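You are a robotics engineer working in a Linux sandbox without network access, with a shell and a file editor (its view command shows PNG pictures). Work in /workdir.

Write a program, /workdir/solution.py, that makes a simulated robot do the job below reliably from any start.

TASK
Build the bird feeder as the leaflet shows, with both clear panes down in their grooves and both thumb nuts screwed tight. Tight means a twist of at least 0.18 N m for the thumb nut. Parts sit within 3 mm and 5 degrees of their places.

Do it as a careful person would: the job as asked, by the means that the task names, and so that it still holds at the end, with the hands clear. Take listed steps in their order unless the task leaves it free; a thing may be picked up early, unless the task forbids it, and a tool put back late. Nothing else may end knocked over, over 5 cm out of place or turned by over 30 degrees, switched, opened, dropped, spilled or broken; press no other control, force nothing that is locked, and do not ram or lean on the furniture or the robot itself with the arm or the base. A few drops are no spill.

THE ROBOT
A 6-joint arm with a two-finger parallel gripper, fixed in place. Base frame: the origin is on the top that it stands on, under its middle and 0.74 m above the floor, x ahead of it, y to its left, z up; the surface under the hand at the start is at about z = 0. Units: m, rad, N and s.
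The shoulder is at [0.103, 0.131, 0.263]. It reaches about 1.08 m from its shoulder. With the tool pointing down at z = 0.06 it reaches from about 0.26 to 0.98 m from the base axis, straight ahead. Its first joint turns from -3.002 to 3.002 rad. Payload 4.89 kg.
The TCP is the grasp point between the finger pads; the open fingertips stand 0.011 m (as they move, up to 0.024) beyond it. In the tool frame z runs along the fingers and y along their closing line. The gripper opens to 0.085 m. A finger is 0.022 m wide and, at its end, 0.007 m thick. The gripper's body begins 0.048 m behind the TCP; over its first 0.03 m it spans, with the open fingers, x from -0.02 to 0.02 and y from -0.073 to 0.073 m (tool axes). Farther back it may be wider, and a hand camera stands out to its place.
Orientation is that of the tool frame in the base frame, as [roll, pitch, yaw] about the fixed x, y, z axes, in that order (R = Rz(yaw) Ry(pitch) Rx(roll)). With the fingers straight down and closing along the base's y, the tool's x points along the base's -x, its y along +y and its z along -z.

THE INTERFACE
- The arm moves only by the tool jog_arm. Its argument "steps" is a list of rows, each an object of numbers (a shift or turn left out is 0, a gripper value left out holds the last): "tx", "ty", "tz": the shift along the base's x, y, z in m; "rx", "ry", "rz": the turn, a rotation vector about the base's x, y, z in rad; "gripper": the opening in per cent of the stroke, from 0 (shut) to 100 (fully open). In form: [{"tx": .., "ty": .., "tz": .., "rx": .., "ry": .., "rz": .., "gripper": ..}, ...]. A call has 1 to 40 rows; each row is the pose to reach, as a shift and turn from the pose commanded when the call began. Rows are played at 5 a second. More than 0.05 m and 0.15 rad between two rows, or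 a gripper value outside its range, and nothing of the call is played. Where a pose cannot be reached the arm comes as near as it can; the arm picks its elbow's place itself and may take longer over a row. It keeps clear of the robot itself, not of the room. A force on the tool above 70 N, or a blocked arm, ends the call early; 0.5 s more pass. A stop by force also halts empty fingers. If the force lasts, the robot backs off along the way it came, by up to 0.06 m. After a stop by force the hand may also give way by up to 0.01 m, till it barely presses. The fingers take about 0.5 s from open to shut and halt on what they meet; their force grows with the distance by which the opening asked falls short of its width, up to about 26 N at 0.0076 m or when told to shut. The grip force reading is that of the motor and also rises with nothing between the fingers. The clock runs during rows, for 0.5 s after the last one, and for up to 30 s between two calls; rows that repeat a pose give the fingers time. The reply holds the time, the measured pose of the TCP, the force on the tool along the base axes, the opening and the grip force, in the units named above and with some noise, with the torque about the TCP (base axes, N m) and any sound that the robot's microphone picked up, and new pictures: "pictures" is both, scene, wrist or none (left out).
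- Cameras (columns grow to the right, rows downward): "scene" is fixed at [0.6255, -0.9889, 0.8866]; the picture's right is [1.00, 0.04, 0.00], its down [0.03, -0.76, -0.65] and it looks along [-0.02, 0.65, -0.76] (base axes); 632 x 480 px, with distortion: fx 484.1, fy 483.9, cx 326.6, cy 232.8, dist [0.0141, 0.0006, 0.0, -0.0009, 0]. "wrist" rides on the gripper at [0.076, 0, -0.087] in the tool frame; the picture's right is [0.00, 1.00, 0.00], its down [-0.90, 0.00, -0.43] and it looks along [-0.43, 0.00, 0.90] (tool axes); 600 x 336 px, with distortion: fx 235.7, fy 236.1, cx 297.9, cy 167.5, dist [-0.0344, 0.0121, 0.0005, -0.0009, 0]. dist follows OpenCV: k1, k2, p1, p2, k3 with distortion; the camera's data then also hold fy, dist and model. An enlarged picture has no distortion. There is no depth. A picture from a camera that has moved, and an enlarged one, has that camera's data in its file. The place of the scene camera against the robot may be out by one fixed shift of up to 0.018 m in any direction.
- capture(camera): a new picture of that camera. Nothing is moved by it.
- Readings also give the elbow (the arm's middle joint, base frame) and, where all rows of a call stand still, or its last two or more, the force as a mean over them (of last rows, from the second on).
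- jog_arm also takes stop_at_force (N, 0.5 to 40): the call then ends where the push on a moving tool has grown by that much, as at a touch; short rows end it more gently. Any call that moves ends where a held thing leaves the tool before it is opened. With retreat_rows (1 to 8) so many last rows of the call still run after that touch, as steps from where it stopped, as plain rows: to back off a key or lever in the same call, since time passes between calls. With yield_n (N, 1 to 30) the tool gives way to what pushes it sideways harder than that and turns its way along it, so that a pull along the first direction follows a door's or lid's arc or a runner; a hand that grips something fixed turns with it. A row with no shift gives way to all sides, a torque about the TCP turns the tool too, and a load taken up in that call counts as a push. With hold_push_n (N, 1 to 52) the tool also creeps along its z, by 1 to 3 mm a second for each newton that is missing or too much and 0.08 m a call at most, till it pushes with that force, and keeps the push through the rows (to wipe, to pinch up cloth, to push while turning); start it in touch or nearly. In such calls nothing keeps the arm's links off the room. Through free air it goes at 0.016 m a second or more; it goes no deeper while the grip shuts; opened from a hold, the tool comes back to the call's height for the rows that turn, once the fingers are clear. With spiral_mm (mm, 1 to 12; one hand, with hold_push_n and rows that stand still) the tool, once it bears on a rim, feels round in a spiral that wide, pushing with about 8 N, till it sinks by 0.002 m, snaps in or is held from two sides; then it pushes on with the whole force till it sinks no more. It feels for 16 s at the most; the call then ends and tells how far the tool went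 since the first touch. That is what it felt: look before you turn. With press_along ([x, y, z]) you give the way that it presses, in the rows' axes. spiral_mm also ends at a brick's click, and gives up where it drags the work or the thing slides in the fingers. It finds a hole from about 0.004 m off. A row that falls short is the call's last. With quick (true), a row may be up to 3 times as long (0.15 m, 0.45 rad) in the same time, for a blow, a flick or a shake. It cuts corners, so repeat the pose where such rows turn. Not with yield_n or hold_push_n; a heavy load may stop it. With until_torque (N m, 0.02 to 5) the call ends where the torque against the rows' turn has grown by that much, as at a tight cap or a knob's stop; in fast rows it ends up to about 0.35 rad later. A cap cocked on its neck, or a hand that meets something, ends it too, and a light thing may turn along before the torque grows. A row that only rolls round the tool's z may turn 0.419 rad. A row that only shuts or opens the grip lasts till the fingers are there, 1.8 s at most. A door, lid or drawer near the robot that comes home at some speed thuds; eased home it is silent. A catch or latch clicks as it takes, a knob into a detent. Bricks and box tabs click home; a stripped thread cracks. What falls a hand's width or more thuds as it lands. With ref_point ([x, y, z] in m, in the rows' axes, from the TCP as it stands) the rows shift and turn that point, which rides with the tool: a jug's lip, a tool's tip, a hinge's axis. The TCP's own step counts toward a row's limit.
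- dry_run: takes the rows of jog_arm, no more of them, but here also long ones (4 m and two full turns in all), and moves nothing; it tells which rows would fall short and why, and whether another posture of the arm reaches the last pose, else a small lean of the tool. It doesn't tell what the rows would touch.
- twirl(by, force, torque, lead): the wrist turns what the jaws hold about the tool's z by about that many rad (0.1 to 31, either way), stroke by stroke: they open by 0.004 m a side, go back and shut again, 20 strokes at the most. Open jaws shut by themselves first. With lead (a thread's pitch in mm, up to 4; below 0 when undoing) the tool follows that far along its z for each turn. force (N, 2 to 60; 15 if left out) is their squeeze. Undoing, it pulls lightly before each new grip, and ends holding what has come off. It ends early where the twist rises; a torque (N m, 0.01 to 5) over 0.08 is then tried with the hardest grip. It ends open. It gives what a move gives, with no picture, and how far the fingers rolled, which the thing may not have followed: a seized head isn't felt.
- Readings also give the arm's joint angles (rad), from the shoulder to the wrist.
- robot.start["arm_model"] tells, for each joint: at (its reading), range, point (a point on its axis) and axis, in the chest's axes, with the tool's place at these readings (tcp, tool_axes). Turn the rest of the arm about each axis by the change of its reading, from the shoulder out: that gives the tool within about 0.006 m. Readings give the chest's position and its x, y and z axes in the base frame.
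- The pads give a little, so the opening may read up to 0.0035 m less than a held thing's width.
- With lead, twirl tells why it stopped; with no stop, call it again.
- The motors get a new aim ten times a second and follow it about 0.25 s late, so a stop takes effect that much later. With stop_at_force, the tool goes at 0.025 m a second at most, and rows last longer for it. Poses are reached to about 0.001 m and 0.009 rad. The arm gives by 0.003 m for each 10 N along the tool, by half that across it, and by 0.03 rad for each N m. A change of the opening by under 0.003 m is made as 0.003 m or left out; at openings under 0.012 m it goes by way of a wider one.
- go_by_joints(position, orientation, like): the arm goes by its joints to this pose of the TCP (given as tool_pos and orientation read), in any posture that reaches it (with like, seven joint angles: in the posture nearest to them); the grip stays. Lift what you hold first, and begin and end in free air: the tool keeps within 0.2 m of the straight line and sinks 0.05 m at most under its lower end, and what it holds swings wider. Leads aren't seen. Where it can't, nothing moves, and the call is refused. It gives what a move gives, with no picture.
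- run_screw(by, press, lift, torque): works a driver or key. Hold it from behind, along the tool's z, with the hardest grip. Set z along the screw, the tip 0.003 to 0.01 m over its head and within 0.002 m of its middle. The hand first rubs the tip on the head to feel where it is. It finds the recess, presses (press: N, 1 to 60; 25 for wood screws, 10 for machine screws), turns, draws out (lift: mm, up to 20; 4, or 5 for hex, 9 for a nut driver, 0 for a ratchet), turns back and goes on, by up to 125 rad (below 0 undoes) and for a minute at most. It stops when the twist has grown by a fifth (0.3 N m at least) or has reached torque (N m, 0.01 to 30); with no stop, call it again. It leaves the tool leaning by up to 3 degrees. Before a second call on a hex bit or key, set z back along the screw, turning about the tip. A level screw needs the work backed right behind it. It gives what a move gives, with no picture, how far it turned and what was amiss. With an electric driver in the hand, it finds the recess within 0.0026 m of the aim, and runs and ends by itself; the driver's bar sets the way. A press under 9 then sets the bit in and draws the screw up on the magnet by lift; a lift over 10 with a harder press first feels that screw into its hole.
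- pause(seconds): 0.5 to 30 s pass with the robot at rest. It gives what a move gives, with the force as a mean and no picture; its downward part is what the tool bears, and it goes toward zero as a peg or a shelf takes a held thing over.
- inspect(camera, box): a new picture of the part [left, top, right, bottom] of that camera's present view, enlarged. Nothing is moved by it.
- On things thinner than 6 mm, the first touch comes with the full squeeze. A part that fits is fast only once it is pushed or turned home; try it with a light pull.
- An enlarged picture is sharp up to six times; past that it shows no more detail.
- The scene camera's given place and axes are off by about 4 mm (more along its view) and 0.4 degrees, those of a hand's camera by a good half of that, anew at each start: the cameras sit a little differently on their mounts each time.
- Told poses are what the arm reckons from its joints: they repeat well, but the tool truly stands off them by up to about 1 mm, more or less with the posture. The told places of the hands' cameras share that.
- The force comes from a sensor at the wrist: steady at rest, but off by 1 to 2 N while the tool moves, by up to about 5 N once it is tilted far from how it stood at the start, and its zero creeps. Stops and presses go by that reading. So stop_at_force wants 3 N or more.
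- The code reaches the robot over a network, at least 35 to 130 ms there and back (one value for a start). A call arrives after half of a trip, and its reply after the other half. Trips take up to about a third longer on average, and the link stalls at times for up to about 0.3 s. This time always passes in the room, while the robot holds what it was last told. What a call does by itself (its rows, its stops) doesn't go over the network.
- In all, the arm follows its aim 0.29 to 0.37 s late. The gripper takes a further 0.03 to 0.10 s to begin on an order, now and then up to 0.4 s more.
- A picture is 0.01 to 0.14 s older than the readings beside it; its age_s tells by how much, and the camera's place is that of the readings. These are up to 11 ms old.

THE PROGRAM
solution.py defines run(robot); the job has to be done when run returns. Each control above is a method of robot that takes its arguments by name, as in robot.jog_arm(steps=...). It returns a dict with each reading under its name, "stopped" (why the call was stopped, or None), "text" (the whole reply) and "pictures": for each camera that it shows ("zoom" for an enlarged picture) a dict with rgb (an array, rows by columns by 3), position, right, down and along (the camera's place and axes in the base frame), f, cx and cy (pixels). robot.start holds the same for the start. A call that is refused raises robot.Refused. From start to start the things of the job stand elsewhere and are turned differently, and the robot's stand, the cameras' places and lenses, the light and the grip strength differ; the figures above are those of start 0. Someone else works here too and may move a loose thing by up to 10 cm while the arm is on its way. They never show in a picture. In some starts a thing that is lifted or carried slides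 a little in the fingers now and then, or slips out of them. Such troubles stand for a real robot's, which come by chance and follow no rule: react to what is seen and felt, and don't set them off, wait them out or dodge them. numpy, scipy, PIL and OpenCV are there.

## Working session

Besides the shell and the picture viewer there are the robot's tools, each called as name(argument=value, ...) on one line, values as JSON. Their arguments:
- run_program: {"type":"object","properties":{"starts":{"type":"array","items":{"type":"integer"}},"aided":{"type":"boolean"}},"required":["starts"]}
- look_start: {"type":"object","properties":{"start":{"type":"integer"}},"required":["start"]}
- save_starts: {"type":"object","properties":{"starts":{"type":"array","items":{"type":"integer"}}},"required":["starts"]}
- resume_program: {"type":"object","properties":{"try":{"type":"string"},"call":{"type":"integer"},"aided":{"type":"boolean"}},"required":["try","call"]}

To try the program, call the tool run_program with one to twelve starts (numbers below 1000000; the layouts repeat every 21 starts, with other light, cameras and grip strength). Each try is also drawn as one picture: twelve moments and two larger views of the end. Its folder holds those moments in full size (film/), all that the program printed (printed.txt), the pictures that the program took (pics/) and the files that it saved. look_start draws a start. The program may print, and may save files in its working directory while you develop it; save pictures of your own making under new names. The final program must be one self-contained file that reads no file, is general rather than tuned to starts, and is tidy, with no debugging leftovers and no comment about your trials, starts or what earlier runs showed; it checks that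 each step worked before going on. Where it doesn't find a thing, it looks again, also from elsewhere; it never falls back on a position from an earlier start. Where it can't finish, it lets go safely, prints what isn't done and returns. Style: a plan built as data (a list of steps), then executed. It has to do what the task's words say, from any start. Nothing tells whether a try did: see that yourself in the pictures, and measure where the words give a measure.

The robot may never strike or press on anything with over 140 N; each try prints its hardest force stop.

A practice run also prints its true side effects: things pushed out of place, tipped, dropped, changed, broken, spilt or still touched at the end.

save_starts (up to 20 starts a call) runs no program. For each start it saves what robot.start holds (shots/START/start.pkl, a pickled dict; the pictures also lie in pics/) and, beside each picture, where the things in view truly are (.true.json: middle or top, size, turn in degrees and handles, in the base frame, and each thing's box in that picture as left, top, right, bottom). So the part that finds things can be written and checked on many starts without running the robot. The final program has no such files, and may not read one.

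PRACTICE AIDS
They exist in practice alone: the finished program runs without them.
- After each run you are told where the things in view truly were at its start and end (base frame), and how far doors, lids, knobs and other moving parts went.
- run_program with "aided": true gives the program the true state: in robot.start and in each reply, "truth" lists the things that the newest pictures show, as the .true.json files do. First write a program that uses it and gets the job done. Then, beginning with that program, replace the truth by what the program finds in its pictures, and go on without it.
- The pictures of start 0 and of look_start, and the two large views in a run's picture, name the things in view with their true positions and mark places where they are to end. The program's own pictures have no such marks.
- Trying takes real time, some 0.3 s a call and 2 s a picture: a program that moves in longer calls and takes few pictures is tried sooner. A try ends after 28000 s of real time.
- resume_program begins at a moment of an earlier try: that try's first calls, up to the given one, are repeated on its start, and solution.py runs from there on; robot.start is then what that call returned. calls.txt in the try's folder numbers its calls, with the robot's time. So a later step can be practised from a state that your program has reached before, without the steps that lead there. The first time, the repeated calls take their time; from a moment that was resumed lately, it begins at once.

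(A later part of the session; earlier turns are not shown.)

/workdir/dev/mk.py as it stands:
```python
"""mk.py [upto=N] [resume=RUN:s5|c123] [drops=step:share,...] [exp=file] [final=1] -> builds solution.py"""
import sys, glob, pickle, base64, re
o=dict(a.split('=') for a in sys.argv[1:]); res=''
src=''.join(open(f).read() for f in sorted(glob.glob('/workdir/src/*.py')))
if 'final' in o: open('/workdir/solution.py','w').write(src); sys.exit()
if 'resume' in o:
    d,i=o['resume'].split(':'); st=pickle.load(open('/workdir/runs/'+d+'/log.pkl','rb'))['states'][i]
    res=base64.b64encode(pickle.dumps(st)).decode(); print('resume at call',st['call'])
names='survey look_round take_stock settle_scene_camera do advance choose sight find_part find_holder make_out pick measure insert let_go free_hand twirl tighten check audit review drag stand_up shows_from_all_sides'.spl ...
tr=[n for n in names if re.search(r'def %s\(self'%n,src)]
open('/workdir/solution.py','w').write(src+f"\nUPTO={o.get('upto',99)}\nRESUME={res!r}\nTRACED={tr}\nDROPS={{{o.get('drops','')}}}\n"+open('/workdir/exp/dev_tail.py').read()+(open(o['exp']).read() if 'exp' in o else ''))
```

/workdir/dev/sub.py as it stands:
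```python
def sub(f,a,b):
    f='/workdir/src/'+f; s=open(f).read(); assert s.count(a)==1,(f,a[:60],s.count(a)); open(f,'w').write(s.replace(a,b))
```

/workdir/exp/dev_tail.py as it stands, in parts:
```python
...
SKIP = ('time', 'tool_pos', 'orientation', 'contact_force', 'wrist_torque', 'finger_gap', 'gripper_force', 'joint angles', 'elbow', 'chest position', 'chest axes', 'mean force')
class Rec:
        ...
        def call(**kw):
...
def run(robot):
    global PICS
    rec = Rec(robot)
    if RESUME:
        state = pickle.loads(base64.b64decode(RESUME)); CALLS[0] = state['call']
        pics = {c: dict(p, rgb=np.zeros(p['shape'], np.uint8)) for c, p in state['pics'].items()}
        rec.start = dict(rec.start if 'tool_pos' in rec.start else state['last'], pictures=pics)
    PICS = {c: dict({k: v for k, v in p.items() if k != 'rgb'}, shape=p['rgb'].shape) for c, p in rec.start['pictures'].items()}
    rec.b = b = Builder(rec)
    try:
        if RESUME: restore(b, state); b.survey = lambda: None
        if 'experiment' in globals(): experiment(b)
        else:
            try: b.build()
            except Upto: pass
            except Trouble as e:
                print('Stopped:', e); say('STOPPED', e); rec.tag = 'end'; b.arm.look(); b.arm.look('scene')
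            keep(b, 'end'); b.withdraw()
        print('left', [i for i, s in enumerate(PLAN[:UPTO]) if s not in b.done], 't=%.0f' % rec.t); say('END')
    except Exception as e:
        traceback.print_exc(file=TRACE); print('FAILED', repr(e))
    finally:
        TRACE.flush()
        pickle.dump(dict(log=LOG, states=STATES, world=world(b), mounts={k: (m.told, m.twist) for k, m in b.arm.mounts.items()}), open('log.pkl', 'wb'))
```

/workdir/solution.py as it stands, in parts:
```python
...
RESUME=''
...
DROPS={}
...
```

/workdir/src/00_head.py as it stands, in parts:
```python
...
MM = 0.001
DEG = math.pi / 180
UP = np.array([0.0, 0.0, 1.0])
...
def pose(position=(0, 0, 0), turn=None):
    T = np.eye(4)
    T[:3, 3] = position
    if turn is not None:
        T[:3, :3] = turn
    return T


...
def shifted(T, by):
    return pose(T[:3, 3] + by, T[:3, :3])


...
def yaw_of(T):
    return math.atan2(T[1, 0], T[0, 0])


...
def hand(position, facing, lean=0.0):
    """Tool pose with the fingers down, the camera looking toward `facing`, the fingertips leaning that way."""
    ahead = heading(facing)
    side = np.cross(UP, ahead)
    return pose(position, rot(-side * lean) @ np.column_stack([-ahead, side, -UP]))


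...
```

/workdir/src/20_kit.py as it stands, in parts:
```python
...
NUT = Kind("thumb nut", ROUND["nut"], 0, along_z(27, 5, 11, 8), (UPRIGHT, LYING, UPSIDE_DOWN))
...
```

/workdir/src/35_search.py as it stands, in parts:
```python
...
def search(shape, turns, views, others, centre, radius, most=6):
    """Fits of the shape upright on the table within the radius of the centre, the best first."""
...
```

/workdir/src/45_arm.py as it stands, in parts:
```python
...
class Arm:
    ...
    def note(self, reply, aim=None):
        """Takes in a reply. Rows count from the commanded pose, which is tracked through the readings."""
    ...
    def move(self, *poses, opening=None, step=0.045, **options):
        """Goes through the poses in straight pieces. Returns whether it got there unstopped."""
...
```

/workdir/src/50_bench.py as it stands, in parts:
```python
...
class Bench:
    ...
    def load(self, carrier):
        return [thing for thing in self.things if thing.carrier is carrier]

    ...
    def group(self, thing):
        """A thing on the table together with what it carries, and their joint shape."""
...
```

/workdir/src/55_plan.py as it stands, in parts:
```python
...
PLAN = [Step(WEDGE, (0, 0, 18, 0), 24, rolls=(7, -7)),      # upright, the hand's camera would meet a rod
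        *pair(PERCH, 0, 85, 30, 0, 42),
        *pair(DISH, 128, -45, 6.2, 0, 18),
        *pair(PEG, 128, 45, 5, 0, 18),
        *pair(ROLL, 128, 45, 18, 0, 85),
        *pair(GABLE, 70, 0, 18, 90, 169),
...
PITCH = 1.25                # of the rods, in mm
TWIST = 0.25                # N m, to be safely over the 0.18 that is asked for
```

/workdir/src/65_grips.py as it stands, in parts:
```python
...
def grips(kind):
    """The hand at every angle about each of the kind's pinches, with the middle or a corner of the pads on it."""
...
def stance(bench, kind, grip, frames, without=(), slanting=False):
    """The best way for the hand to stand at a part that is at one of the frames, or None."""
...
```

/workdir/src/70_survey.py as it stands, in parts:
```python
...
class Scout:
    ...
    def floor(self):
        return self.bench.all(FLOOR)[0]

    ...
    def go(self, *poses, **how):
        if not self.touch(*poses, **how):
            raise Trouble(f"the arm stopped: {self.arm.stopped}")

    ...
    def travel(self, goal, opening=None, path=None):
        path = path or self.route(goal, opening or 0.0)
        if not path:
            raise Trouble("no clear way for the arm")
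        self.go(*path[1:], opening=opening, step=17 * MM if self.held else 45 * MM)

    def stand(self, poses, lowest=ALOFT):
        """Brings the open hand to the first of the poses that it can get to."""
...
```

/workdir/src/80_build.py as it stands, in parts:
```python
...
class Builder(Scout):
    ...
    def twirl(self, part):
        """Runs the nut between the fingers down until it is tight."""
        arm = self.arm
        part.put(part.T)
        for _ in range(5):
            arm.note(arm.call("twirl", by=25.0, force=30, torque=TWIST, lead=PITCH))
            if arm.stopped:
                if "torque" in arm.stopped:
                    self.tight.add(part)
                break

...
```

```bash
cd /workdir; cat src/55_plan.py src/60_routes.py src/65_grips.py src/67_shifts.py
```

```text
# ---------------------------------------------------------------- the leaflet's steps

@dataclass(eq=False)
class Step:
    """A part and its place on the feeder floor, in mm and degrees."""
    kind: Kind
    place: tuple            # x, y, z and turn
    entry: float            # height of the part where it first meets what guides it
    rolls: tuple = (0,)     # how it may be rolled about its length while it is set down
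    thread: float = 0.0     # how much of the way down it is screwed

    @cached_property
    def seat(self):
        return flat(*np.multiply(self.place[:3], MM), self.place[3] * DEG) @ self.kind.rests[0]

    @property
    def settings(self):
        """The poses in which the part may be let go of."""
        half = self.kind.shape.bounds[1][1]
        return [shifted(self.seat @ pose(turn=rot((roll * DEG, 0, 0))),
                        UP * (self.thread * MM + half * abs(math.sin(roll * DEG)))) for roll in self.rolls]

    @property
    def travel(self):
        return (self.entry - self.place[2] - self.thread) * MM

    def holds(self, part, floor, above=0.0):
        """Whether the part is at this place, or so far above it at the most."""
        seat = part.kind.nearest(floor.T @ self.seat, part.T)
        off = part.skin - apply(seat, part.kind.shape.skin)
        return np.linalg.norm(off - UP * np.clip(off[:, 2].mean(), 0, above), axis=1).max() < 3.8 * MM


def pair(kind, x, y, z, turn, entry, **more):
    return [Step(kind, (x, y, z, turn), entry, **more), Step(kind, (-x, -y, z, turn + 180), entry, **more)]


PLAN = [Step(WEDGE, (0, 0, 18, 0), 24, rolls=(7, -7)),      # upright, the hand's camera would meet a rod
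        *pair(PERCH, 0, 85, 30, 0, 42),
        *pair(DISH, 128, -45, 6.2, 0, 18),
        *pair(PEG, 128, 45, 5, 0, 18),
        *pair(ROLL, 128, 45, 18, 0, 85),
        *pair(GABLE, 70, 0, 18, 90, 169),
        *pair(PANE, 0, 36, 30, 0, 115),
        Step(ROOF, (0, 0, 89.7, 0), 131),
        *pair(WASHER, 70, 0, 148, 0, 169),
        *pair(NUT, 70, 0, 156.8, 0, 169, thread=7.5)]
PITCH = 1.25                # of the rods, in mm
TWIST = 0.25                # N m, to be safely over the 0.18 that is asked for


# ---------------------------------------------------------------- ways for the hand

HOVER = 27 * MM             # room under a carried part, enough for it to slide in the fingers


def within_reach(T):
    """T, drawn in or pushed out just so far that the arm can stand there."""
    out = unit((T[:3, 3] - PIVOT) * [1, 1, 0])
    out *= 1 if Posture(T).spare <= 0 else -1
    return next((U for U in (shifted(T, out * far) for far in np.arange(0, 0.25, 0.005)) if Posture(U)), T)


def sweep(A, B, step, bulge, timing):
    """Poses round the robot from A to B, with the last joint turning the way that is open to it.

    The way bows aside by `bulge`; the hand turns between the two shares of it that `timing` gives.
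    """
    ends, leans = [], []
    for T in (A, B):
        stance, out = Posture(T), T[:3, 3] - PIVOT
        about = stance.swing - stance.roll
        facing = about + wrap(math.atan2(-T[0, 1], T[1, 1]) - about)
        ends.append(np.array([math.atan2(out[1], out[0]), math.hypot(*out[:2]), facing]))
        leans.append(pose(turn=rot(-UP * facing) @ T[:3, :3]))
    change, aside = ends[1] - ends[0], unit(np.cross(UP, B[:3, 3] - A[:3, 3]))
    length = math.hypot(change[0] * max(ends[0][1], ends[1][1]), change[1], math.pi * bulge)
    turning = max(abs(change[2]), apart(*leans)[1]) / (timing[1] - timing[0])
    for share in np.linspace(0, 1, int(max(length / step, turning / 0.12)) + 2):
        (angle, radius, _), turned = ends[0] + change * share, np.interp(share, timing, (0, 1))
        place = PIVOT * [1, 1, 0] + heading(angle) * radius + aside * bulge * math.sin(math.pi * share)
        yield flat(*place, ends[0][2] + change[2] * turned) @ between(*leans, turned)


def routes(bench, A, B, gap, part=None, inhand=None, lowest=0.0):
    """Clear ways from A to B. A part is carried as low as may be, and over the table."""
    without, step = ((part,), 15 * MM) if part else ((), 35 * MM)
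    relief = Relief(bench.but(without), 16 * MM if part else 28 * MM)
    load = apply(inhand, part.kind.shape.skin) if part else np.zeros((0, 3))
    body = np.vstack([hand_shape(round(gap / MM)).skin, load])

    def profile(bulge, timing, lowest):
        poses = list(sweep(A, B, step, bulge, timing))
        for _ in range(3):
            need = np.array([max(T[2, 3] + relief.sunk(apply(T, body)) + HOVER, lowest) for T in poses])
            need[[0, -1]] = np.maximum(need[[0, -1]], (A[2, 3], B[2, 3]))
            along = np.cumsum([math.dist(T[:2, 3], U[:2, 3]) for T, U in zip(poses[:1] + poses, poses)])
            heights = np.max(need - 1.5 * abs(along - along[:, None]), 1)
            poses = [within_reach(at_height(T, height)) for T, height in zip(poses, heights)]
        return [A, *poses, B]

    def cost(path):
        risks = [apply(T, load)[:, 2].min() + 0.04 + 2 * max(0.04 - bench.inland(apply(T, load).mean(0)), 0)
                 for T in path]
        return sum((a + b) * (apart(T, U)[0] + 0.03 * apart(T, U)[1])
                   for a, b, T, U in zip(risks, risks[1:], path, path[1:]))

    def clear(path):
        poses = [T for U, V in zip(path, path[1:]) for T in straight(U, V, 0.03)]
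        rolls = [Posture(T).roll for T in [A] + poses]
        tight = min(bench.hand_room(T, gap, without) for T in (A, B))
        return abs(np.diff(rolls)).max() < 1 and all(bench.hand_room(T, gap, without) > min(1 * MM, tight - 1 * MM)
                                                     and Posture(T) for T in poses)

    if part:
        styles = [(bulge, timing) for bulge in (0, 0.06, -0.06, 0.12, -0.12) for timing in ((0, 1), (0.35, 0.9))]
        yield from filter(clear, sorted((profile(*style, lowest) for style in styles), key=cost)[:5])
    for height, bulge in ((0, 0), (0, 0.08), (0, -0.08), (0.26, 0), (0.33, 0)):
        yield from filter(clear, [profile(bulge, (0, 1), max(lowest, height))])


# ---------------------------------------------------------------- grips

@dataclass(eq=False)
class Grip:
    tool: np.ndarray        # the tool in the part's frame
    pinch: Pinch
    cost: float = 0.0

    @property
    def width(self):
        return self.pinch.width * MM

    @property
    def graze(self):
        """The least room for the fingertips; under a thin part they may touch."""
        return min(0.8, self.pinch.depth - 2.1) * MM


@cache
def grips(kind):
    """The hand at every angle about each of the kind's pinches, with the middle or a corner of the pads on it."""
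    found = []
    for rank, pinch in enumerate(kind.pinches):
        shallow = min(pinch.depth, 3)
        bites = [(0, pinch.depth, 0), (0, (pinch.depth + shallow) / 2, 0.8)][:1 + (pinch.depth > 5)]
        bites += [(k * (11 - shallow * 5 / 3), shallow, 1.6) for k in (1, -1)]
        for axis in np.outer((1, -1) if kind.turns else (1,), unit(pinch.axis)):
            down = unit(np.cross(axis, (1, 0, 0)))
            for angle in np.arange(48) * 7.5 * DEG:
                H = pose(np.multiply(pinch.point, MM), rot(axis * angle) @ np.column_stack([np.cross(axis, down), axis, down]))
                found += [Grip(H @ pose((-x * MM, 0, depth * MM - tip_of(pinch.width * MM))), pinch,
                               cost + (rank > 0) * 1.5 + rank * 0.2) for x, depth, cost in bites]
    return found


@dataclass
class Berth:
    """Where a part is to be set down."""
    carrier: Thing          # None for the table
    seats: list             # poses on the carrier, any of which will do
    travel: float = 0.0     # how far it sinks into what guides it

    @property
    def T(self):
        return self.carrier.T if self.carrier else np.eye(4)


@dataclass
class Stance:
    """The hand at a part."""
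    cost: float
    index: int              # which of the part's like poses the grip is laid out in
    opening: float
    way: np.ndarray         # the direction from which the hand comes


@dataclass
class Transfer:
    """How a part is taken and set down."""
    grip: Grip
    turn: np.ndarray        # turns the part's frame into the one that the grip is laid out in
    pick: Stance
    berth: Berth
    seat: np.ndarray
    put: Stance

    @property
    def cost(self):
        return self.grip.cost + self.pick.cost + self.put.cost

    def take(self, part):
        return part.T @ self.turn @ self.grip.tool

    @property
    def hover(self):
        return shifted(self.berth.T @ self.seat @ self.grip.tool, UP * (self.berth.travel + HOVER))


def efforts(grip, frames, kind):
    """How awkwardly the hand would lean with the part at each of the frames; endless where it can't."""
    up = frames[:, 2] @ grip.tool
    tilt, cant = np.arccos(np.clip(-up[:, 2], -1, 1)), np.arcsin(np.minimum(abs(up[:, 1]), 1))
    lowest = np.min(up[:, :3] @ fingertips(grip.width).T, 1) + up[:, 3]
    fine = (tilt < 72 * DEG) & (cant < (65 if kind.turns else 25) * DEG) & (lowest > grip.graze)
    return np.where(fine, tilt / (20 * DEG) + cant / (8 * DEG), np.inf)


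def stance(bench, kind, grip, frames, without=(), slanting=False):
    """The best way for the hand to stand at a part that is at one of the frames, or None."""
    tools, effort, best = frames @ grip.tool, efforts(grip, frames, kind), None
    postures = {i: Posture(tools[i]) for i in np.flatnonzero(effort < np.inf)}
    for least, i in sorted((effort[i] + posture.strain(), i) for i, posture in postures.items() if posture)[:30]:
        if best and least > best.cost - 0.3:
            break
        T = tools[i]
        if bench.room(apply(T, fingertips(grip.width)), 0.0, without) < grip.graze:
            continue
        for narrow, play in enumerate((16 * MM, 9 * MM)):
            gap = min(grip.width + play, STROKE)
            near = bench.hand_room(T, gap, without)
            for slant, way in enumerate([UP] + [-T[:3, 2]] * slanting):
                room = near
                for back in (0.015, 0.035, 0.06):
                    room = room > 2 * MM and min(room, bench.hand_room(shifted(T, way * back), gap, without))
                cost = least + 0.8 * max(6 - room / MM, 0) + narrow + slant
                if room > 2 * MM and (not best or cost < best.cost):
                    best = Stance(cost, i, gap, way)
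                if room > 6 * MM:
                    break
            if room > 6 * MM:
                break
    return best


def transfers(bench, part, berth):
    """Ways to bring a part to the berth, the easiest first."""
    kind, ready = part.kind, []
    turns = turns_of(kind, part.T)
    seats = np.concatenate([seat @ turns_of(kind, seat) for seat in berth.seats])
    here, there = part.T @ turns, berth.T @ seats
    bounds = [(grip.cost + efforts(grip, here, kind).min(), grip) for grip in grips(kind)]
    bounds = [(bound + efforts(grip, there, kind).min(), grip) for bound, grip in bounds if bound < np.inf]
    for bound, grip in sorted((pair for pair in bounds if pair[0] < np.inf), key=lambda pair: pair[0]):
        ready.sort(key=lambda transfer: transfer.cost)
        while ready and ready[0].cost < bound + 1:
            yield ready.pop(0)
        pick = stance(bench, kind, grip, here, slanting=not part.carrier)
        put = pick and stance(bench, kind, grip, there, (part,))
        if put:
            ready.append(Transfer(grip, turns[pick.index], pick, berth, seats[put.index], put))
    yield from sorted(ready, key=lambda transfer: transfer.cost)


def clearings(bench, part, most=3):
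    """Free places on the table that are handy for the arm."""
    relief = Relief(bench.but([part]))
    places = square(relief.HALF * relief.CELL - 1e-9, relief.CELL)
    room = np.minimum(ndimage.distance_transform_edt(relief.heights == 0) * relief.CELL, bench.inland(places) + 15 * MM)
    worth = np.minimum(room, 0.1) - 0.15 * abs(np.linalg.norm((places - PIVOT)[..., :2], axis=-1) - 0.55)
    worth -= 0.04 * np.linalg.norm(places - part.place, axis=-1) + (room < 0.8 * part.kind.shape.radius + 12 * MM)
    for _ in range(most):
        best = np.unravel_index(worth.argmax(), worth.shape)
        if worth[best] > -0.5:
            yield places[best]
        worth -= np.linalg.norm(places - places[best], axis=-1) < 0.08


def stages(bench, part):
    """Berths where a part can be set down to be taken anew, those nearest to its usual lie first."""
    kind, places = part.kind, list(clearings(bench, part))
    for rank, rest in enumerate(kind.rests):
        if rank < kind.propped:
            for holder, T in bench.vacancies(kind):
                yield Berth(holder, [T @ rest], 20 * MM)
            continue
        for place in places:
            yaws = np.arange(12 if kind.turns or abs(rest[2, 2]) < 0.9 else 1) * 30 * DEG
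            seats = [flat(*place, yaw) @ rest for yaw in yaws]
            seats = [T for T in seats if bench.room(apply(T, kind.shape.skin), 0.0, (part,)) > 8 * MM]
            seats = [T for T in seats if math.dist(place[:2], part.place[:2]) > 0.04
                     or apart(kind.nearest(T, part.T), part.T)[1] > 50 * DEG]
            if seats:
                yield Berth(None, seats)


# ---------------------------------------------------------------- parts that no grip reaches

SKEW = 76 * MM              # between a gable's side and the slope across from it, near the top


def drags(bench, part):
    """Ways to slide a part to a roomier or handier place: the shut hand's pose on its top, and the shift."""
    relief, still = Relief(bench.but([part])), np.zeros(3)
    taken = relief.heights > part.skin[:, 2].min() + 3 * MM
    room = (ndimage.distance_transform_edt(~taken) - ndimage.distance_transform_edt(taken)) * relief.CELL
    top = part.place * [1, 1, 0] + UP * Relief([part]).under(part.place)

    def spare(shift):
        return min(room[relief.cells(part.skin + shift)].min(), bench.inland(top + shift) + 20 * MM)

    def worth(shift):
        awkward = max(abs(math.hypot(*(top + shift - PIVOT)[:2]) - 0.58) - 0.22, 0)
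        return min(spare(shift), 0.08) - awkward - 0.1 * np.linalg.norm(shift)

    shifts = [heading(angle * DEG) * far * MM for angle in range(0, 360, 15) for far in (15, 30, 50, 80, 120)]
    shifts = [shift for shift in shifts if worth(shift) > worth(still)
              and min(spare(shift * share) for share in np.linspace(0.1, 1, 10)) >= min(spare(still), 8 * MM)]
    for lean in (0, 15, -15, 30, -30, 45, -45, 60, -60):
        hands = [hand(still, facing * DEG, lean * DEG) for facing in range(0, 360, 20)]
        hands = [shifted(H, top - apply(H, (11 * MM * np.sign(lean), 0, tip_of(0)))) for H in hands]
        for H in sorted(filter(Posture, hands), key=lambda H: Posture(H).strain()):
            if all(bench.hand_room(shifted(H, -H[:3, 2] * back), 0.0, (part,)) > 3 * MM for back in (0, 0.03, 0.07)):
                for shift in sorted(shifts, key=worth, reverse=True)[:20]:
                    steps = (shift / 3, shift / 1.5, shift, shift + UP * 0.04)
                    if all(bench.hand_room(shifted(H, step), 0.0, (part,)) > 3 * MM for step in steps):
                        yield H, shift
                        break


def tilts(bench, part):
    """Ways to tip a gable that lies flat up about its foot: the hand's poses, and the gable's last one.

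    It is too wide for the fingers, except between one side and the slope across from it.
    """
    down = np.array([0, -np.sign(part.T[2, 1]), 0])
    hinge = part.T @ pose(down * 9 * MM)
    turns = [hinge @ pose(turn=rot(np.cross(down, UP) * angle * DEG)) @ inverse(hinge) for angle in range(0, 91, 5)]
    if abs(part.T[2, 1]) < 0.97 or bench.room(apply(turns[-1], part.skin) + UP * 5 * MM, 0.0, (part,)) < 2 * MM:
        return
    for lean, side, flip in product(np.array([30, 40, 20, 10]) * DEG, (1, -1), (1, -1)):
        footward = np.array([0.462 * side, 0, -0.887])
        along, upper = (down * math.cos(a) + footward * math.sin(a) for a in (lean, lean + math.pi / 2))
        corner = np.array([-16.4 * side, 0, 89.9]) * MM + down * min(7 - 22 * math.sin(lean), 0) * MM
        tool = part.T @ pose(corner - 11 * MM * upper - tip_of(SKEW) * along,
                             np.column_stack([flip * upper, np.cross(along, flip * upper), along]))
        path = [shifted(tool, UP * 0.05), *(turn @ tool for turn in turns)]
        path.append(shifted(path[-1], -0.05 * (turns[-1] @ part.T)[:3, :3] @ footward))
        rolls = [Posture(T).roll for T in path]
        if abs(np.diff(rolls)).max() < 0.5 and all(bench.hand_room(T, STROKE, (part,)) > 1.5 * MM for T in path):
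            yield path, turns[-1] @ part.T
```

```bash
cd /workdir; cat > exp/x_tight.py <<'E'

def experiment(b):
    def nuts(tag):
        b.stand([hand(b.floor.place + UP * 0.28, yaw_of(b.floor.T) + 90 * DEG)])
        out = []
        for cam in ('wrist', 'scene'):
            r = b.arm.call('capture', camera=cam)
            out += [(cam, t.get('middle'), t.get('turn', t.get('turned'))) if 'nut' in str(t) else None for t in r['truth']]
        print(tag, [o for o in out if o])
    nuts('before')
    for torque in (0.19, 0.25, 0.35):
        for step in PLAN[-2:]:
            part = b.parts[step]
            arm, grip = b.arm, min(grips(NUT), key=lambda grip: grip.cost + grip.tool[2, 2])
            frames = pose(part.place - NUT.shape.middle) @ NUT.likes
            best = stance(b.bench, NUT, grip, frames, (part,))
            take = frames[best.index] @ grip.tool
            b.travel(shifted(take, UP * 30 * MM), best.opening)
            arm.move(take, step=4 * MM, stop_at_force=6)
            r = arm.note(arm.call("twirl", by=3.0, force=30, torque=torque, lead=PITCH))
            print(torque, [x for x in r['text'].split('\n') if x.split(':')[0] not in SKIP and not x.startswith('joints allow')])
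            b.go(shifted(arm.aim, UP * 35 * MM), step=12 * MM)
        nuts('after %.2f' % torque)
E
python3 - <<'E'
import pickle
d=pickle.load(open('/workdir/runs/026_start44/log.pkl','rb'))
print(d['states']['end']['call']); 
t=[l['truth'] for l in d['log'] if l['truth']][-1]; print(t[0] if isinstance(t,list) else t)
E
python3 dev/mk.py resume=026_start44:end exp=exp/x_tight.py
```

```text
472
{'name': 'feeder floor', 'centre': [0.535, -0.295, 0.085], 'size': [0.32, 0.2, 0.169], 'yaw': -42.0, 'tilt': 0, 'foot_top_z': [0.0, 0.169]}
resume at call 472
```

```bash
cd /workdir; sed -i "s/(cam, t.get('middle'), t.get('turn', t.get('turned')))/(cam, t['centre'], t['yaw'])/" exp/x_tight.py; python3 dev/mk.py resume=026_start44:end exp=exp/x_tight.py; tail -3 runs/026_start44/calls.txt | cut -c1-200
```

```text
resume at call 472
471 1027.5 s capture
472 1027.6 s inspect
473 1029.4 s jog_arm
```

resume_program(try="026_start44", call=472, aided=true)

```text
start 44: the program ran to its end; ended at 1196 s after 47 calls; force stops 0; side effects: none; picture: runs/027_start44/film.png
truly, at the start (base frame, m): feeder floor middle [0.536, -0.296, 0.085], turned -42.0 degrees; gable middle [0.315, -0.086, 0.061], turned -104.0 degrees; hopper pane middle [0.293, -0.172, 0.044], turned -14.0 degrees; perch middle [0.393, -0.437, 0.02], turned -54.0 degrees; suet peg middle [0.494, -0.539, 0.045], turned -54.0 degrees; suet roll middle [0.663, -0.505, 0.023], turned -41.0 degrees; water dish middle [0.276, -0.404, 0.017], turned 43.0 degrees; sealing washer middle [0.658, -0.591, 0.005], turned -106.0 degrees; gable middle [0.329, -0.031, 0.061], turned -104.0 degrees; hopper pane middle [0.303, -0.133, 0.044], turned -14.0 degrees; perch middle [0.429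, -0.411, 0.02], turned -54.0 degrees; suet peg middle [0.533, -0.51, 0.045], turned -54.0 degrees; suet roll middle [0.606, -0.675, 0.023], turned 12.0 degrees; water dish middle [0.188, -0.196, 0.017], turned 109.0 degrees; sealing washer middle [0.731, -0.25, 0.005], turned 178.0 degrees; seed wedge middle [0.296, -0.332, 0.013], turned -51.0 degrees
truly, at the end (base frame, m): feeder floor middle [0.534, -0.294, 0.085], turned -42.0 degrees; gable middle [0.586, -0.341, 0.073], turned 138.0 degrees; perch middle [0.478, -0.357, 0.036], turned -42.0 degrees; suet peg middle [0.409, -0.242, 0.046], turned -45.0 degrees; suet roll middle [0.66, -0.346, 0.041], turned -26.0 degrees; water dish middle [0.6, -0.413, 0.023], turned 74.0 degrees; sealing washer middle [0.483, -0.247, 0.152], turned -91.0 degrees; gable middle [0.482, -0.248, 0.073], turned -42.0 degrees; hopper pane middle [0.51, -0.322, 0.068], turned -42.0 degrees; perch middle [0.591, -0.231, 0.036], turned -42.0 degrees; suet peg middle [0.66, -0.346, 0.046], turned -36.0 degrees; suet roll middle [0.41, -0.243, 0.041], turned 12.0 degrees; water dish middle [0.469, -0.175, 0.023], turned -114.0 degrees; sealing washer middle [0.587, -0.341, 0.152], turned -31.0 degrees; seed wedge middle [0.535, -0.294, 0.031], turned -42.0 degrees; feeder roof middle [0.535, -0.294, 0.119], turned 138.0 degrees
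before []
0.19 ['fingers rolled: 0.017', 'strokes: 2', 'stopped: the twist at the wrist rose to the torque asked for']
0.19 ['fingers rolled: 0.017', 'strokes: 2', 'stopped: the twist at the wrist rose to the torque asked for']
after 0.19 []
0.25 ['fingers rolled: 0.279', 'strokes: 2', 'stopped: the twist at the wrist rose to the torque asked for']
0.25 ['fingers rolled: 0.349', 'strokes: 2', 'stopped: the twist at the wrist rose to the torque asked for']
after 0.25 []
0.35 ['fingers rolled: 3.002', 'strokes: 3']
0.35 ['fingers rolled: 3.002', 'strokes: 4']
after 0.35 []
left [] t=1196
```

```bash
cd /workdir; grep -h "twirl n" runs/026_*/trace.txt runs/025_*/trace.txt runs/021_*/trace.txt runs/019_*/trace.txt | grep STOP | grep -o "fingers rolled: [0-9.]* | strokes: [0-9]*" | sort -k3 -n | uniq -c | awk '{printf "%s:%s/%s ", $1,$4,$7}'; echo; for r in runs/026_* runs/025_* runs/021_*; do echo -n "$(grep -o ' g=[0-9]*' $r/trace.txt | cut -c4- | sort -n | tail -20 | head -1) "; done; echo; grep "twirl n" runs/027_start44/trace.txt | cut -c1-250; grep -m3 " g=[1-9]" runs/026_start44/trace.txt | cut -c1-200
```

```text
1:0.14/2 1:0.332/2 6:3.491/4 6:3.508/4 7:3.526/4 12:3.543/4 2:3.56/4 3:3.578/4 1:3.595/4 3:3.613/4 2:3.63/4 1:3.7/4 1:3.805/4 1:3.84/4 1:3.927/4 2:3.944/4 2:3.979/4 1:3.997/4 3:4.032/4 1:4.049/4 1:4.084/4 3:4.119/4 1:4.136/4 1:4.154/4 1:4.189/4 2:4.259/4 1:4.276/4 1:4.381/4 1:4.451/4 1:4.503/4 1:4.625/4 1:4.974/4 1:5.096/4 1:6.266/8 1:6.301/5 1:7.348/7 1:7.383/5 1:7.418/5 1:7.645/7 1:8.151/5 
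27 21 30 31 25 34 44 37 37 28 34 23 38 43 28 36 32 37 27 28 30 26 44 43 27 32 28 24 37 22 24 21 35 31 43 21 
   #481 twirl n=0 by=3.0,force=30,torque=0.19,lead=1.25 d=[0 0 0] t=1055 at [ 587.4 -341.5  187. ] F=[-0.3  0.1 -0.1] tq=[-0.01, -0.05, 0.01] gap=40.8 g=0 STOP fingers rolled: 0.017 | strokes: 2 | stopped: the twist at the wrist rose to the torque as
   #486 twirl n=0 by=3.0,force=30,torque=0.19,lead=1.25 d=[0 0 0] t=1074 at [ 482.6 -247.8  187.1] F=[-0.2  0.4  0.2] tq=[-0.05, -0.02, 0.0] gap=40.5 g=0 STOP fingers rolled: 0.017 | strokes: 2 | stopped: the twist at the wrist rose to the torque ask
   #495 twirl n=0 by=3.0,force=30,torque=0.25,lead=1.25 d=[0 0 0] t=1100 at [ 587.4 -341.7  186.2] F=[-0.5  0.1  0.3] tq=[-0.01, -0.08, 0.0] gap=40.5 g=0 STOP fingers rolled: 0.279 | strokes: 2 | stopped: the twist at the wrist rose to the torque ask
   #500 twirl n=0 by=3.0,force=30,torque=0.25,lead=1.25 d=[0 0 0] t=1119 at [ 482.8 -248.   187.2] F=[ 0.   0.  -0.4] tq=[0.03, -0.01, 0.0] gap=39.4 g=0 STOP fingers rolled: 0.349 | strokes: 2 | stopped: the twist at the wrist rose to the torque aske
   #509 twirl n=0 by=3.0,force=30,torque=0.35,lead=1.25 d=[0 0 0] t=1153 at [ 587.7 -340.7  186.9] F=[ 0.  -0.2  0.2] tq=[0.02, -0.02, 0.0] gap=40.8 g=0 fingers rolled: 3.002 | strokes: 3
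   #514 twirl n=0 by=3.0,force=30,torque=0.35,lead=1.25 d=[0 0 0] t=1189 at [ 482.4 -247.2  187.1] F=[ 0.   0.  -0.2] tq=[0.02, -0.03, 0.01] gap=40.5 g=0 fingers rolled: 3.002 | strokes: 4
   #37 jog_arm n=2  d=[0. 0. 0.] t=75 at [ 281.8 -314.2   27.2] F=[ 0.  -0.2 -0.2] tq=[0.05, 0.01, 0.03] gap=40.1 g=30 
   #39 jog_arm n=30  d=[239.5  35.2  52.3] t=82 at [ 521.2 -279.3   79.5] F=[ 0.7 -0.1 -0.3] tq=[0.02, 0.11, -0.02] gap=40.1 g=31 
   #43 jog_arm n=5 stop_a=8 d=[  0.2   0.1 -16.8] t=85 at [ 522.  -279.3   63.3] F=[ 0.9 -0.4  0.3] tq=[0.08, 0.13, -0.01] gap=40.1 g=31 
```

```bash
cd /workdir; python3 - <<'E'
import glob,re
rows=[]
for r in sorted(glob.glob('runs/02[156]_*')+glob.glob('runs/019_*')):
    try: t=open(r+'/trace.txt').read()
    except: continue
    g=sorted(int(x) for x in re.findall(r' g=(\d+)',t))
    if len(g)<20: continue
    tw=re.findall(r'twirl n=.*?(STOP )?fingers rolled: ([\d.]+) \| strokes: (\d+)',t)
    if tw: rows.append((g[-20],r[5:],' '.join(f"{float(b):.1f}/{c}{'*' if a else ''}" for a,b,c in tw)))
for x in sorted(rows): print(*x)
E
```

```text
21 021_start31 18.3/7 15.7/6 8.3/7 6.3/8* 18.3/7 15.7/6 12.6/7 0.1/2*
21 021_start39 18.3/7 15.7/6 15.7/6 11.1/6 7.4/5* 18.3/7 15.7/6 15.7/6 14.3/7 15.0/6 18.3/7 15.7/6 8.2/5*
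21 026_start32 18.3/7 15.7/6 4.5/4* 18.3/7 15.7/6 12.6/6 6.0/7 0.3/2*
22 021_start29 18.3/7 15.7/6 15.7/6 7.4/5* 18.3/7 15.7/6 15.7/6 4.3/4*
23 026_start64 18.3/7 15.7/6 5.1/4* 18.3/7 15.7/6 5.0/4*
24 019_start16 18.3/7 15.7/6 4.4/4* 18.3/7 15.7/6 4.1/4*
24 019_start5 18.3/7 15.7/6 3.8/4* 18.5/7 15.7/6 3.6/4*
24 021_start25 18.3/7 15.7/6 3.6/4* 18.3/7 15.7/6 7.6/7*
25 019_start7 18.5/7 15.7/6 3.8/4* 18.2/7 15.7/6 7.3/7*
25 026_start46 18.3/7 15.7/6 4.0/4* 18.3/7 15.7/6 3.5/4*
26 025_start58 18.3/7 15.7/6 4.3/4* 18.3/7 15.7/6 4.0/4*
27 021_start21 18.5/7 15.7/6 3.5/4* 18.3/7 15.7/6 4.0/4*
27 025_start55 18.3/7 15.7/6 4.1/4* 18.3/7 15.7/6 4.2/4*
27 026_start28 18.5/7 15.7/6 3.5/4* 18.2/7 15.7/6 4.1/4*
28 025_start47 18.3/7 15.7/6 3.5/4* 18.3/7 15.7/6 4.0/4*
28 025_start56 18.3/7 15.7/6 4.1/4* 18.3/7 15.7/6 4.6/4*
28 026_start54 18.3/7 15.7/6 4.1/4* 18.3/7 15.7/6 3.6/4*
30 019_start19 18.3/7 15.7/6 3.6/4* 18.3/7 15.7/6 3.6/4*
30 025_start57 18.5/7 15.7/6 3.6/4* 18.3/7 15.7/6 3.6/4*
30 026_start42 18.5/7 15.7/6 3.5/4* 18.3/7 15.7/6 3.6/4*
31 019_start1 18.3/7 15.7/6 3.5/4* 18.3/7 15.7/6 4.2/4*
31 026_start44 18.3/7 15.7/6 3.5/4* 18.3/7 15.7/6 3.5/4*
32 021_start23 18.3/7 15.7/6 3.5/4* 18.3/7 15.7/6 3.6/4*
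32 025_start51 18.5/7 15.7/6 3.6/4* 18.5/7 15.7/6 3.5/4*
34 026_start48 18.3/7 15.7/6 3.5/4* 18.5/7 15.5/6 3.7/4*
34 026_start60 18.3/7 15.7/6 4.3/4* 18.3/7 15.7/6 3.9/4*
35 021_start33 18.3/7 15.7/6 4.0/4* 18.3/7 15.7/6 3.5/4*
36 025_start49 18.5/7 15.7/6 3.5/4* 18.2/7 15.7/6 4.0/4*
37 019_start14 18.3/7 15.7/6 6.3/5* 18.3/7 15.7/6 3.5/4*
37 021_start27 18.3/7 15.7/6 3.9/4* 18.5/7 15.7/6 3.5/4*
37 025_start53 18.3/7 15.7/6 3.5/4* 18.3/7 15.7/6 4.5/4*
37 026_start52 18.3/7 15.7/6 3.5/4* 18.3/7 15.7/6 3.5/4*
37 026_start53 18.3/7 15.7/6 3.5/4* 18.3/7 15.7/6 3.5/4*
38 025_start43 18.3/7 15.7/6 3.5/4* 18.3/7 15.7/6 3.6/4*
41 019_start15 18.3/7 15.7/6 3.5/4* 18.3/7 15.7/6 3.5/4*
43 021_start38 18.3/7 15.7/6 3.5/4* 18.3/7 15.7/6 3.5/4*
43 025_start45 18.3/7 15.7/6 3.5/4* 18.3/7 15.7/6 3.5/4*
43 025_start61 18.3/7 15.7/6 3.9/4* 18.3/7 15.7/6 3.5/4*
44 025_start59 18.3/7 15.9/6 3.5/4* 18.3/7 15.7/6 3.5/4*
44 026_start50 18.3/7 15.7/6 4.0/4* 18.3/7 15.7/6 3.5/4*
```

```bash
cd /workdir; sed -i 's/for torque in (0.19, 0.25, 0.35)/for torque in (0.185, 0.2, 0.22)/' exp/x_tight.py
python3 - <<'E'
exec(open('/workdir/dev/sub.py').read())
sub('55_plan.py',"TWIST = 0.25                # N m, to be safely over the 0.18 that is asked for",
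"TWISTS = (0.25, 0.25, 0.25, 0.22, 0.2, 0.2)     # N m, call by call: over the 0.18 asked for, less if the fingers slip")
sub('80_build.py',"""        for _ in range(5):
            arm.note(arm.call("twirl", by=25.0, force=30, torque=TWIST, lead=PITCH))""","""        for twist in TWISTS:
            arm.note(arm.call("twirl", by=25.0, force=30, torque=twist, lead=PITCH))""")
E
python3 dev/mk.py resume=026_start32:end exp=exp/x_tight.py
```

```text
resume at call 459
```

resume_program(try="026_start32", call=459, aided=true)

```text
start 32: the program ran to its end; ended at 1292 s after 47 calls; force stops 0; side effects: none; picture: runs/028_start32/film.png
truly, at the start (base frame, m): feeder floor middle [0.576, -0.26, 0.085], turned -45.0 degrees; gable middle [0.405, -0.055, 0.061], turned -148.0 degrees; hopper pane middle [0.33, -0.102, 0.044], turned -58.0 degrees; perch middle [0.408, -0.449, 0.02], turned -41.0 degrees; suet peg middle [0.513, -0.505, 0.045], turned -55.0 degrees; suet roll middle [0.648, -0.586, 0.023], turned 117.0 degrees; water dish middle [0.213, -0.235, 0.017], turned -136.0 degrees; sealing washer middle [0.691, -0.754, 0.005], turned 139.0 degrees; gable middle [0.453, -0.025, 0.061], turned -148.0 degrees; hopper pane middle [0.364, -0.081, 0.044], turned -58.0 degrees; perch middle [0.437, -0.416, 0.02], turned -41.0 degrees; suet peg middle [0.553, -0.478, 0.045], turned -55.0 degrees; suet roll middle [0.722, -0.67, 0.023], turned -147.0 degrees; water dish middle [0.253, -0.172, 0.017], turned -31.0 degrees; sealing washer middle [0.573, -0.666, 0.005], turned -90.0 degrees; seed wedge middle [0.292, -0.32, 0.013], turned -3.0 degrees
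truly, at the end (base frame, m): feeder floor middle [0.574, -0.258, 0.085], turned -45.0 degrees; gable middle [0.525, -0.209, 0.073], turned -45.0 degrees; hopper pane middle [0.549, -0.284, 0.068], turned -45.0 degrees; perch middle [0.515, -0.318, 0.036], turned -45.0 degrees; suet peg middle [0.452, -0.199, 0.046], turned -42.0 degrees; suet roll middle [0.697, -0.316, 0.041], turned 125.0 degrees; water dish middle [0.516, -0.136, 0.023], turned -90.0 degrees; sealing washer middle [0.525, -0.208, 0.152], turned 153.0 degrees; gable middle [0.624, -0.307, 0.073], turned 135.0 degrees; perch middle [0.635, -0.198, 0.036], turned -45.0 degrees; suet peg middle [0.697, -0.317, 0.046], turned -46.0 degrees; suet roll middle [0.452, -0.199, 0.041], turned -148.0 degrees; water dish middle [0.633, -0.38, 0.023], turned -7.0 degrees; sealing washer middle [0.624, -0.307, 0.152], turned -69.0 degrees; seed wedge middle [0.574, -0.258, 0.031], turned -45.0 degrees; feeder roof middle [0.575, -0.258, 0.119], turned 135.0 degrees
before []
0.185 ['fingers rolled: 0.0', 'strokes: 2', 'stopped: the twist at the wrist rose to the torque asked for']
0.185 ['fingers rolled: 0.0', 'strokes: 2', 'stopped: the twist at the wrist rose to the torque asked for']
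after 0.18 []
0.2 ['fingers rolled: 0.0', 'strokes: 2', 'stopped: the twist at the wrist rose to the torque asked for']
0.2 ['fingers rolled: 0.122', 'strokes: 2', 'stopped: the twist at the wrist rose to the torque asked for']
after 0.20 []
0.22 ['fingers rolled: 3.002', 'strokes: 4']
0.22 ['fingers rolled: 0.14', 'strokes: 2', 'stopped: the twist at the wrist rose to the torque asked for']
after 0.22 []
left [] t=1291
```

```bash
cd /workdir; python3 - <<'E'
import glob,re,numpy as np
for r in sorted(glob.glob('runs/02[156]_*')+glob.glob('runs/019_*')):
    try: L=open(r+'/trace.txt').read().split('\n')
    except: continue
    for i,l in enumerate(L):
        if 'left the fingers' in l and l.startswith(' !'):
            mv=[x for x in L[max(0,i-12):i] if 'jog_arm' in x]
            def pos(x): return np.array([float(v) for v in re.search(r'at \[(.*?)\]',x).group(1).split()])
            def t(x): return float(re.search(r' t=(\d+)',x).group(1))
            k=max([j for j,x in enumerate(mv) if 'left the tool' in x] or [len(mv)-2])
            f=next((x for x in L[i:] if x.startswith(' < found')),'')
            print(r[5:],l[3:48].replace(' left the fingers',''),'| n',re.search(r'n=(\d+)',mv[k]).group(1),'d',re.search(r'd=(\[.*?\])',mv[k]).group(1),'went',np.round(pos(mv[k])-pos(mv[k-1])),'dt',t(mv[k])-t(mv[k-1]),'|',f[8:70])
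E
```

```text
019_start1 advance: the thumb nut | n 33 d [223.  180.5 183.3] went [42. 22. 36.] dt 2.0 |  [ 402.  -480.3    0. ] [-0.0, -0.0, -67.4] 
019_start13 advance: the pane | n 38 d [288.8 -53.  138.3] went [31. 22. 40.] dt 2.0 |  [ 262.6 -165.4    5.2] [-3.46, 1.89, -43.15] gable stand
019_start19 advance: the pane | n 38 d [263.7 -79.  134. ] went [34. 19. 40.] dt 2.0 |  [ 303.9 -182.5    5.9] [1.2, 4.64, 146.1] gable stand
019_start5 advance: the seed wedge | n 28 d [-32.5 207.4  39.5] went [43. 58. 45.] dt 2.0 |  [318.3 355.1   0. ] [-0.0, 0.0, 25.39] 
019_start5 advance: the pane | n 38 d [173.5 177.7 100.1] went [22.  2. 40.] dt 2.0 |  [136.5 281.3   7.4] [0.19, -0.58, -128.22] gable stand
021_start24 advance: the water dish | n 38 d [ 321.4 -191.6  107.4] went [  92. -123.   20.] dt 4.0 |  [ 341.4 -295.6    0. ] [0.0, -0.0, 64.62] 
021_start24 advance: the pane | n 38 d [ 188.1 -179.7  118. ] went [  1. -31.  40.] dt 2.0 | 
021_start33 advance: the thumb nut | n 38 d [-351.2  116.7  121.4] went [-87.   2.  20.] dt 2.0 |  [ 930.2 -212.3    0. ] [0.0, -0.0, 158.06] 
021_start34 advance: the gable | n 38 d [ 255.3 -216.   177. ] went [29. -2. 40.] dt 2.0 |  [340.6 -83.6   6.4] [-0.27, -0.15, 137.27] gable stand
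025_start47 advance: the roof | n 33 d [-194.6 -246.1  145.1] went [-15. -15.  48.] dt 2.0 |  [462.8 780.4   0. ] [-0.0, 0.0, -146.22] 
025_start47 advance: the thumb nut | n 38 d [-254.1 -256.5  114.9] went [-39. -70.  21.] dt 3.0 |  [601.2 710.3   0. ] [-0.01, -0.0, -171.69] 
025_start53 advance: the thumb nut | n 37 d [-73.5 305.  183.5] went [-50.  84.  59.] dt 3.0 |  [ 580.9 -425.2   15.2] [5.72, -179.9, 0.0] 
026_start28 advance: the water dish | n 38 d [ 240.2 -257.4   69.2] went [ 14. -88.  29.] dt 3.0 |  [ 295.9 -288.9   19.9] [81.61, 39.35, -111.07] 
026_start28 advance: the suet roll | n 30 d [102.5 283.6 112.5] went [14. 23. 29.] dt 2.0 |  [ 553.2 -662.8    0. ] [-0.0, -0.0, -18.78] 
026_start42 advance: the suet roll | n 38 d [-208.5  365.1   50.4] went [-103.  128.   27.] dt 4.0 |  [ 589.  -628.3    0. ] [0.0, -0.0, 36.67] 
026_start42 advance: the pane | n 37 d [ 239.9 -165.1  136.1] went [28.  2. 77.] dt 3.0 |  [376.1 -81.6   6.5] [4.58, -0.94, -24.64] 
026_start53 advance: the pane | n 33 d [ 223.  -181.4  135.9] went [  7. -17.  48.] dt 2.0 |  [ 328.9 -102.5    6.3] [0.06, -0.08, 122.33] gable stand
026_start60 advance: the suet roll | n 34 d [ 24.5 275.6 112.3] went [-19.  52.  40.] dt 2.0 |  [ 562.7 -679.4    0. ] [0.0, -0.0, 74.74] 
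026_start60 advance: the suet roll | n 38 d [-382.4  197.8   52.5] went [-295.   95.   26.] dt 7.0 |  [ 544.9 -657.3    0. ] [0.0, -0.0, 30.29] 
```

```bash
cd /workdir; python3 - <<'E'
s=open('exp/dev_tail.py').read()
s=s.replace("""    rec = Rec(robot)
    if RESUME:""","""    rec = Rec(robot)
    if -1 in DROPS:
        rng = np.random.default_rng(int(robot.start['pictures']['scene']['rgb'].sum()))
        w = np.array([1.5, 1, 1, .5, .5, 1.2, 1.2, .3, .3, 1, 1, 1, 1, 2, .6, .6, .5, .5])
        for k in rng.choice(18, DROPS.pop(-1), False, w / w.sum()):
            DROPS[int(k)] = round(float(rng.uniform(0.1, 0.3) if rng.random() < 0.55 else rng.uniform(0.3, 0.85)), 2)
        print('drops', dict(sorted(DROPS.items())))
    if RESUME:""")
open('exp/dev_tail.py','w').write(s)
E
python3 dev/mk.py drops=-1:4; tail -30 solution.py | head -12
```

```text
def run(robot):
    global PICS
    rec = Rec(robot)
    if -1 in DROPS:
        rng = np.random.default_rng(int(robot.start['pictures']['scene']['rgb'].sum()))
        w = np.array([1.5, 1, 1, .5, .5, 1.2, 1.2, .3, .3, 1, 1, 1, 1, 2, .6, .6, .5, .5])
        for k in rng.choice(18, DROPS.pop(-1), False, w / w.sum()):
            DROPS[int(k)] = round(float(rng.uniform(0.1, 0.3) if rng.random() < 0.55 else rng.uniform(0.3, 0.85)), 2)
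        print('drops', dict(sorted(DROPS.items())))
    if RESUME:
        state = pickle.loads(base64.b64decode(RESUME)); CALLS[0] = state['call']
        pics = {c: dict(p, rgb=np.zeros(p['shape'], np.uint8)) for c, p in state['pics'].items()}
```

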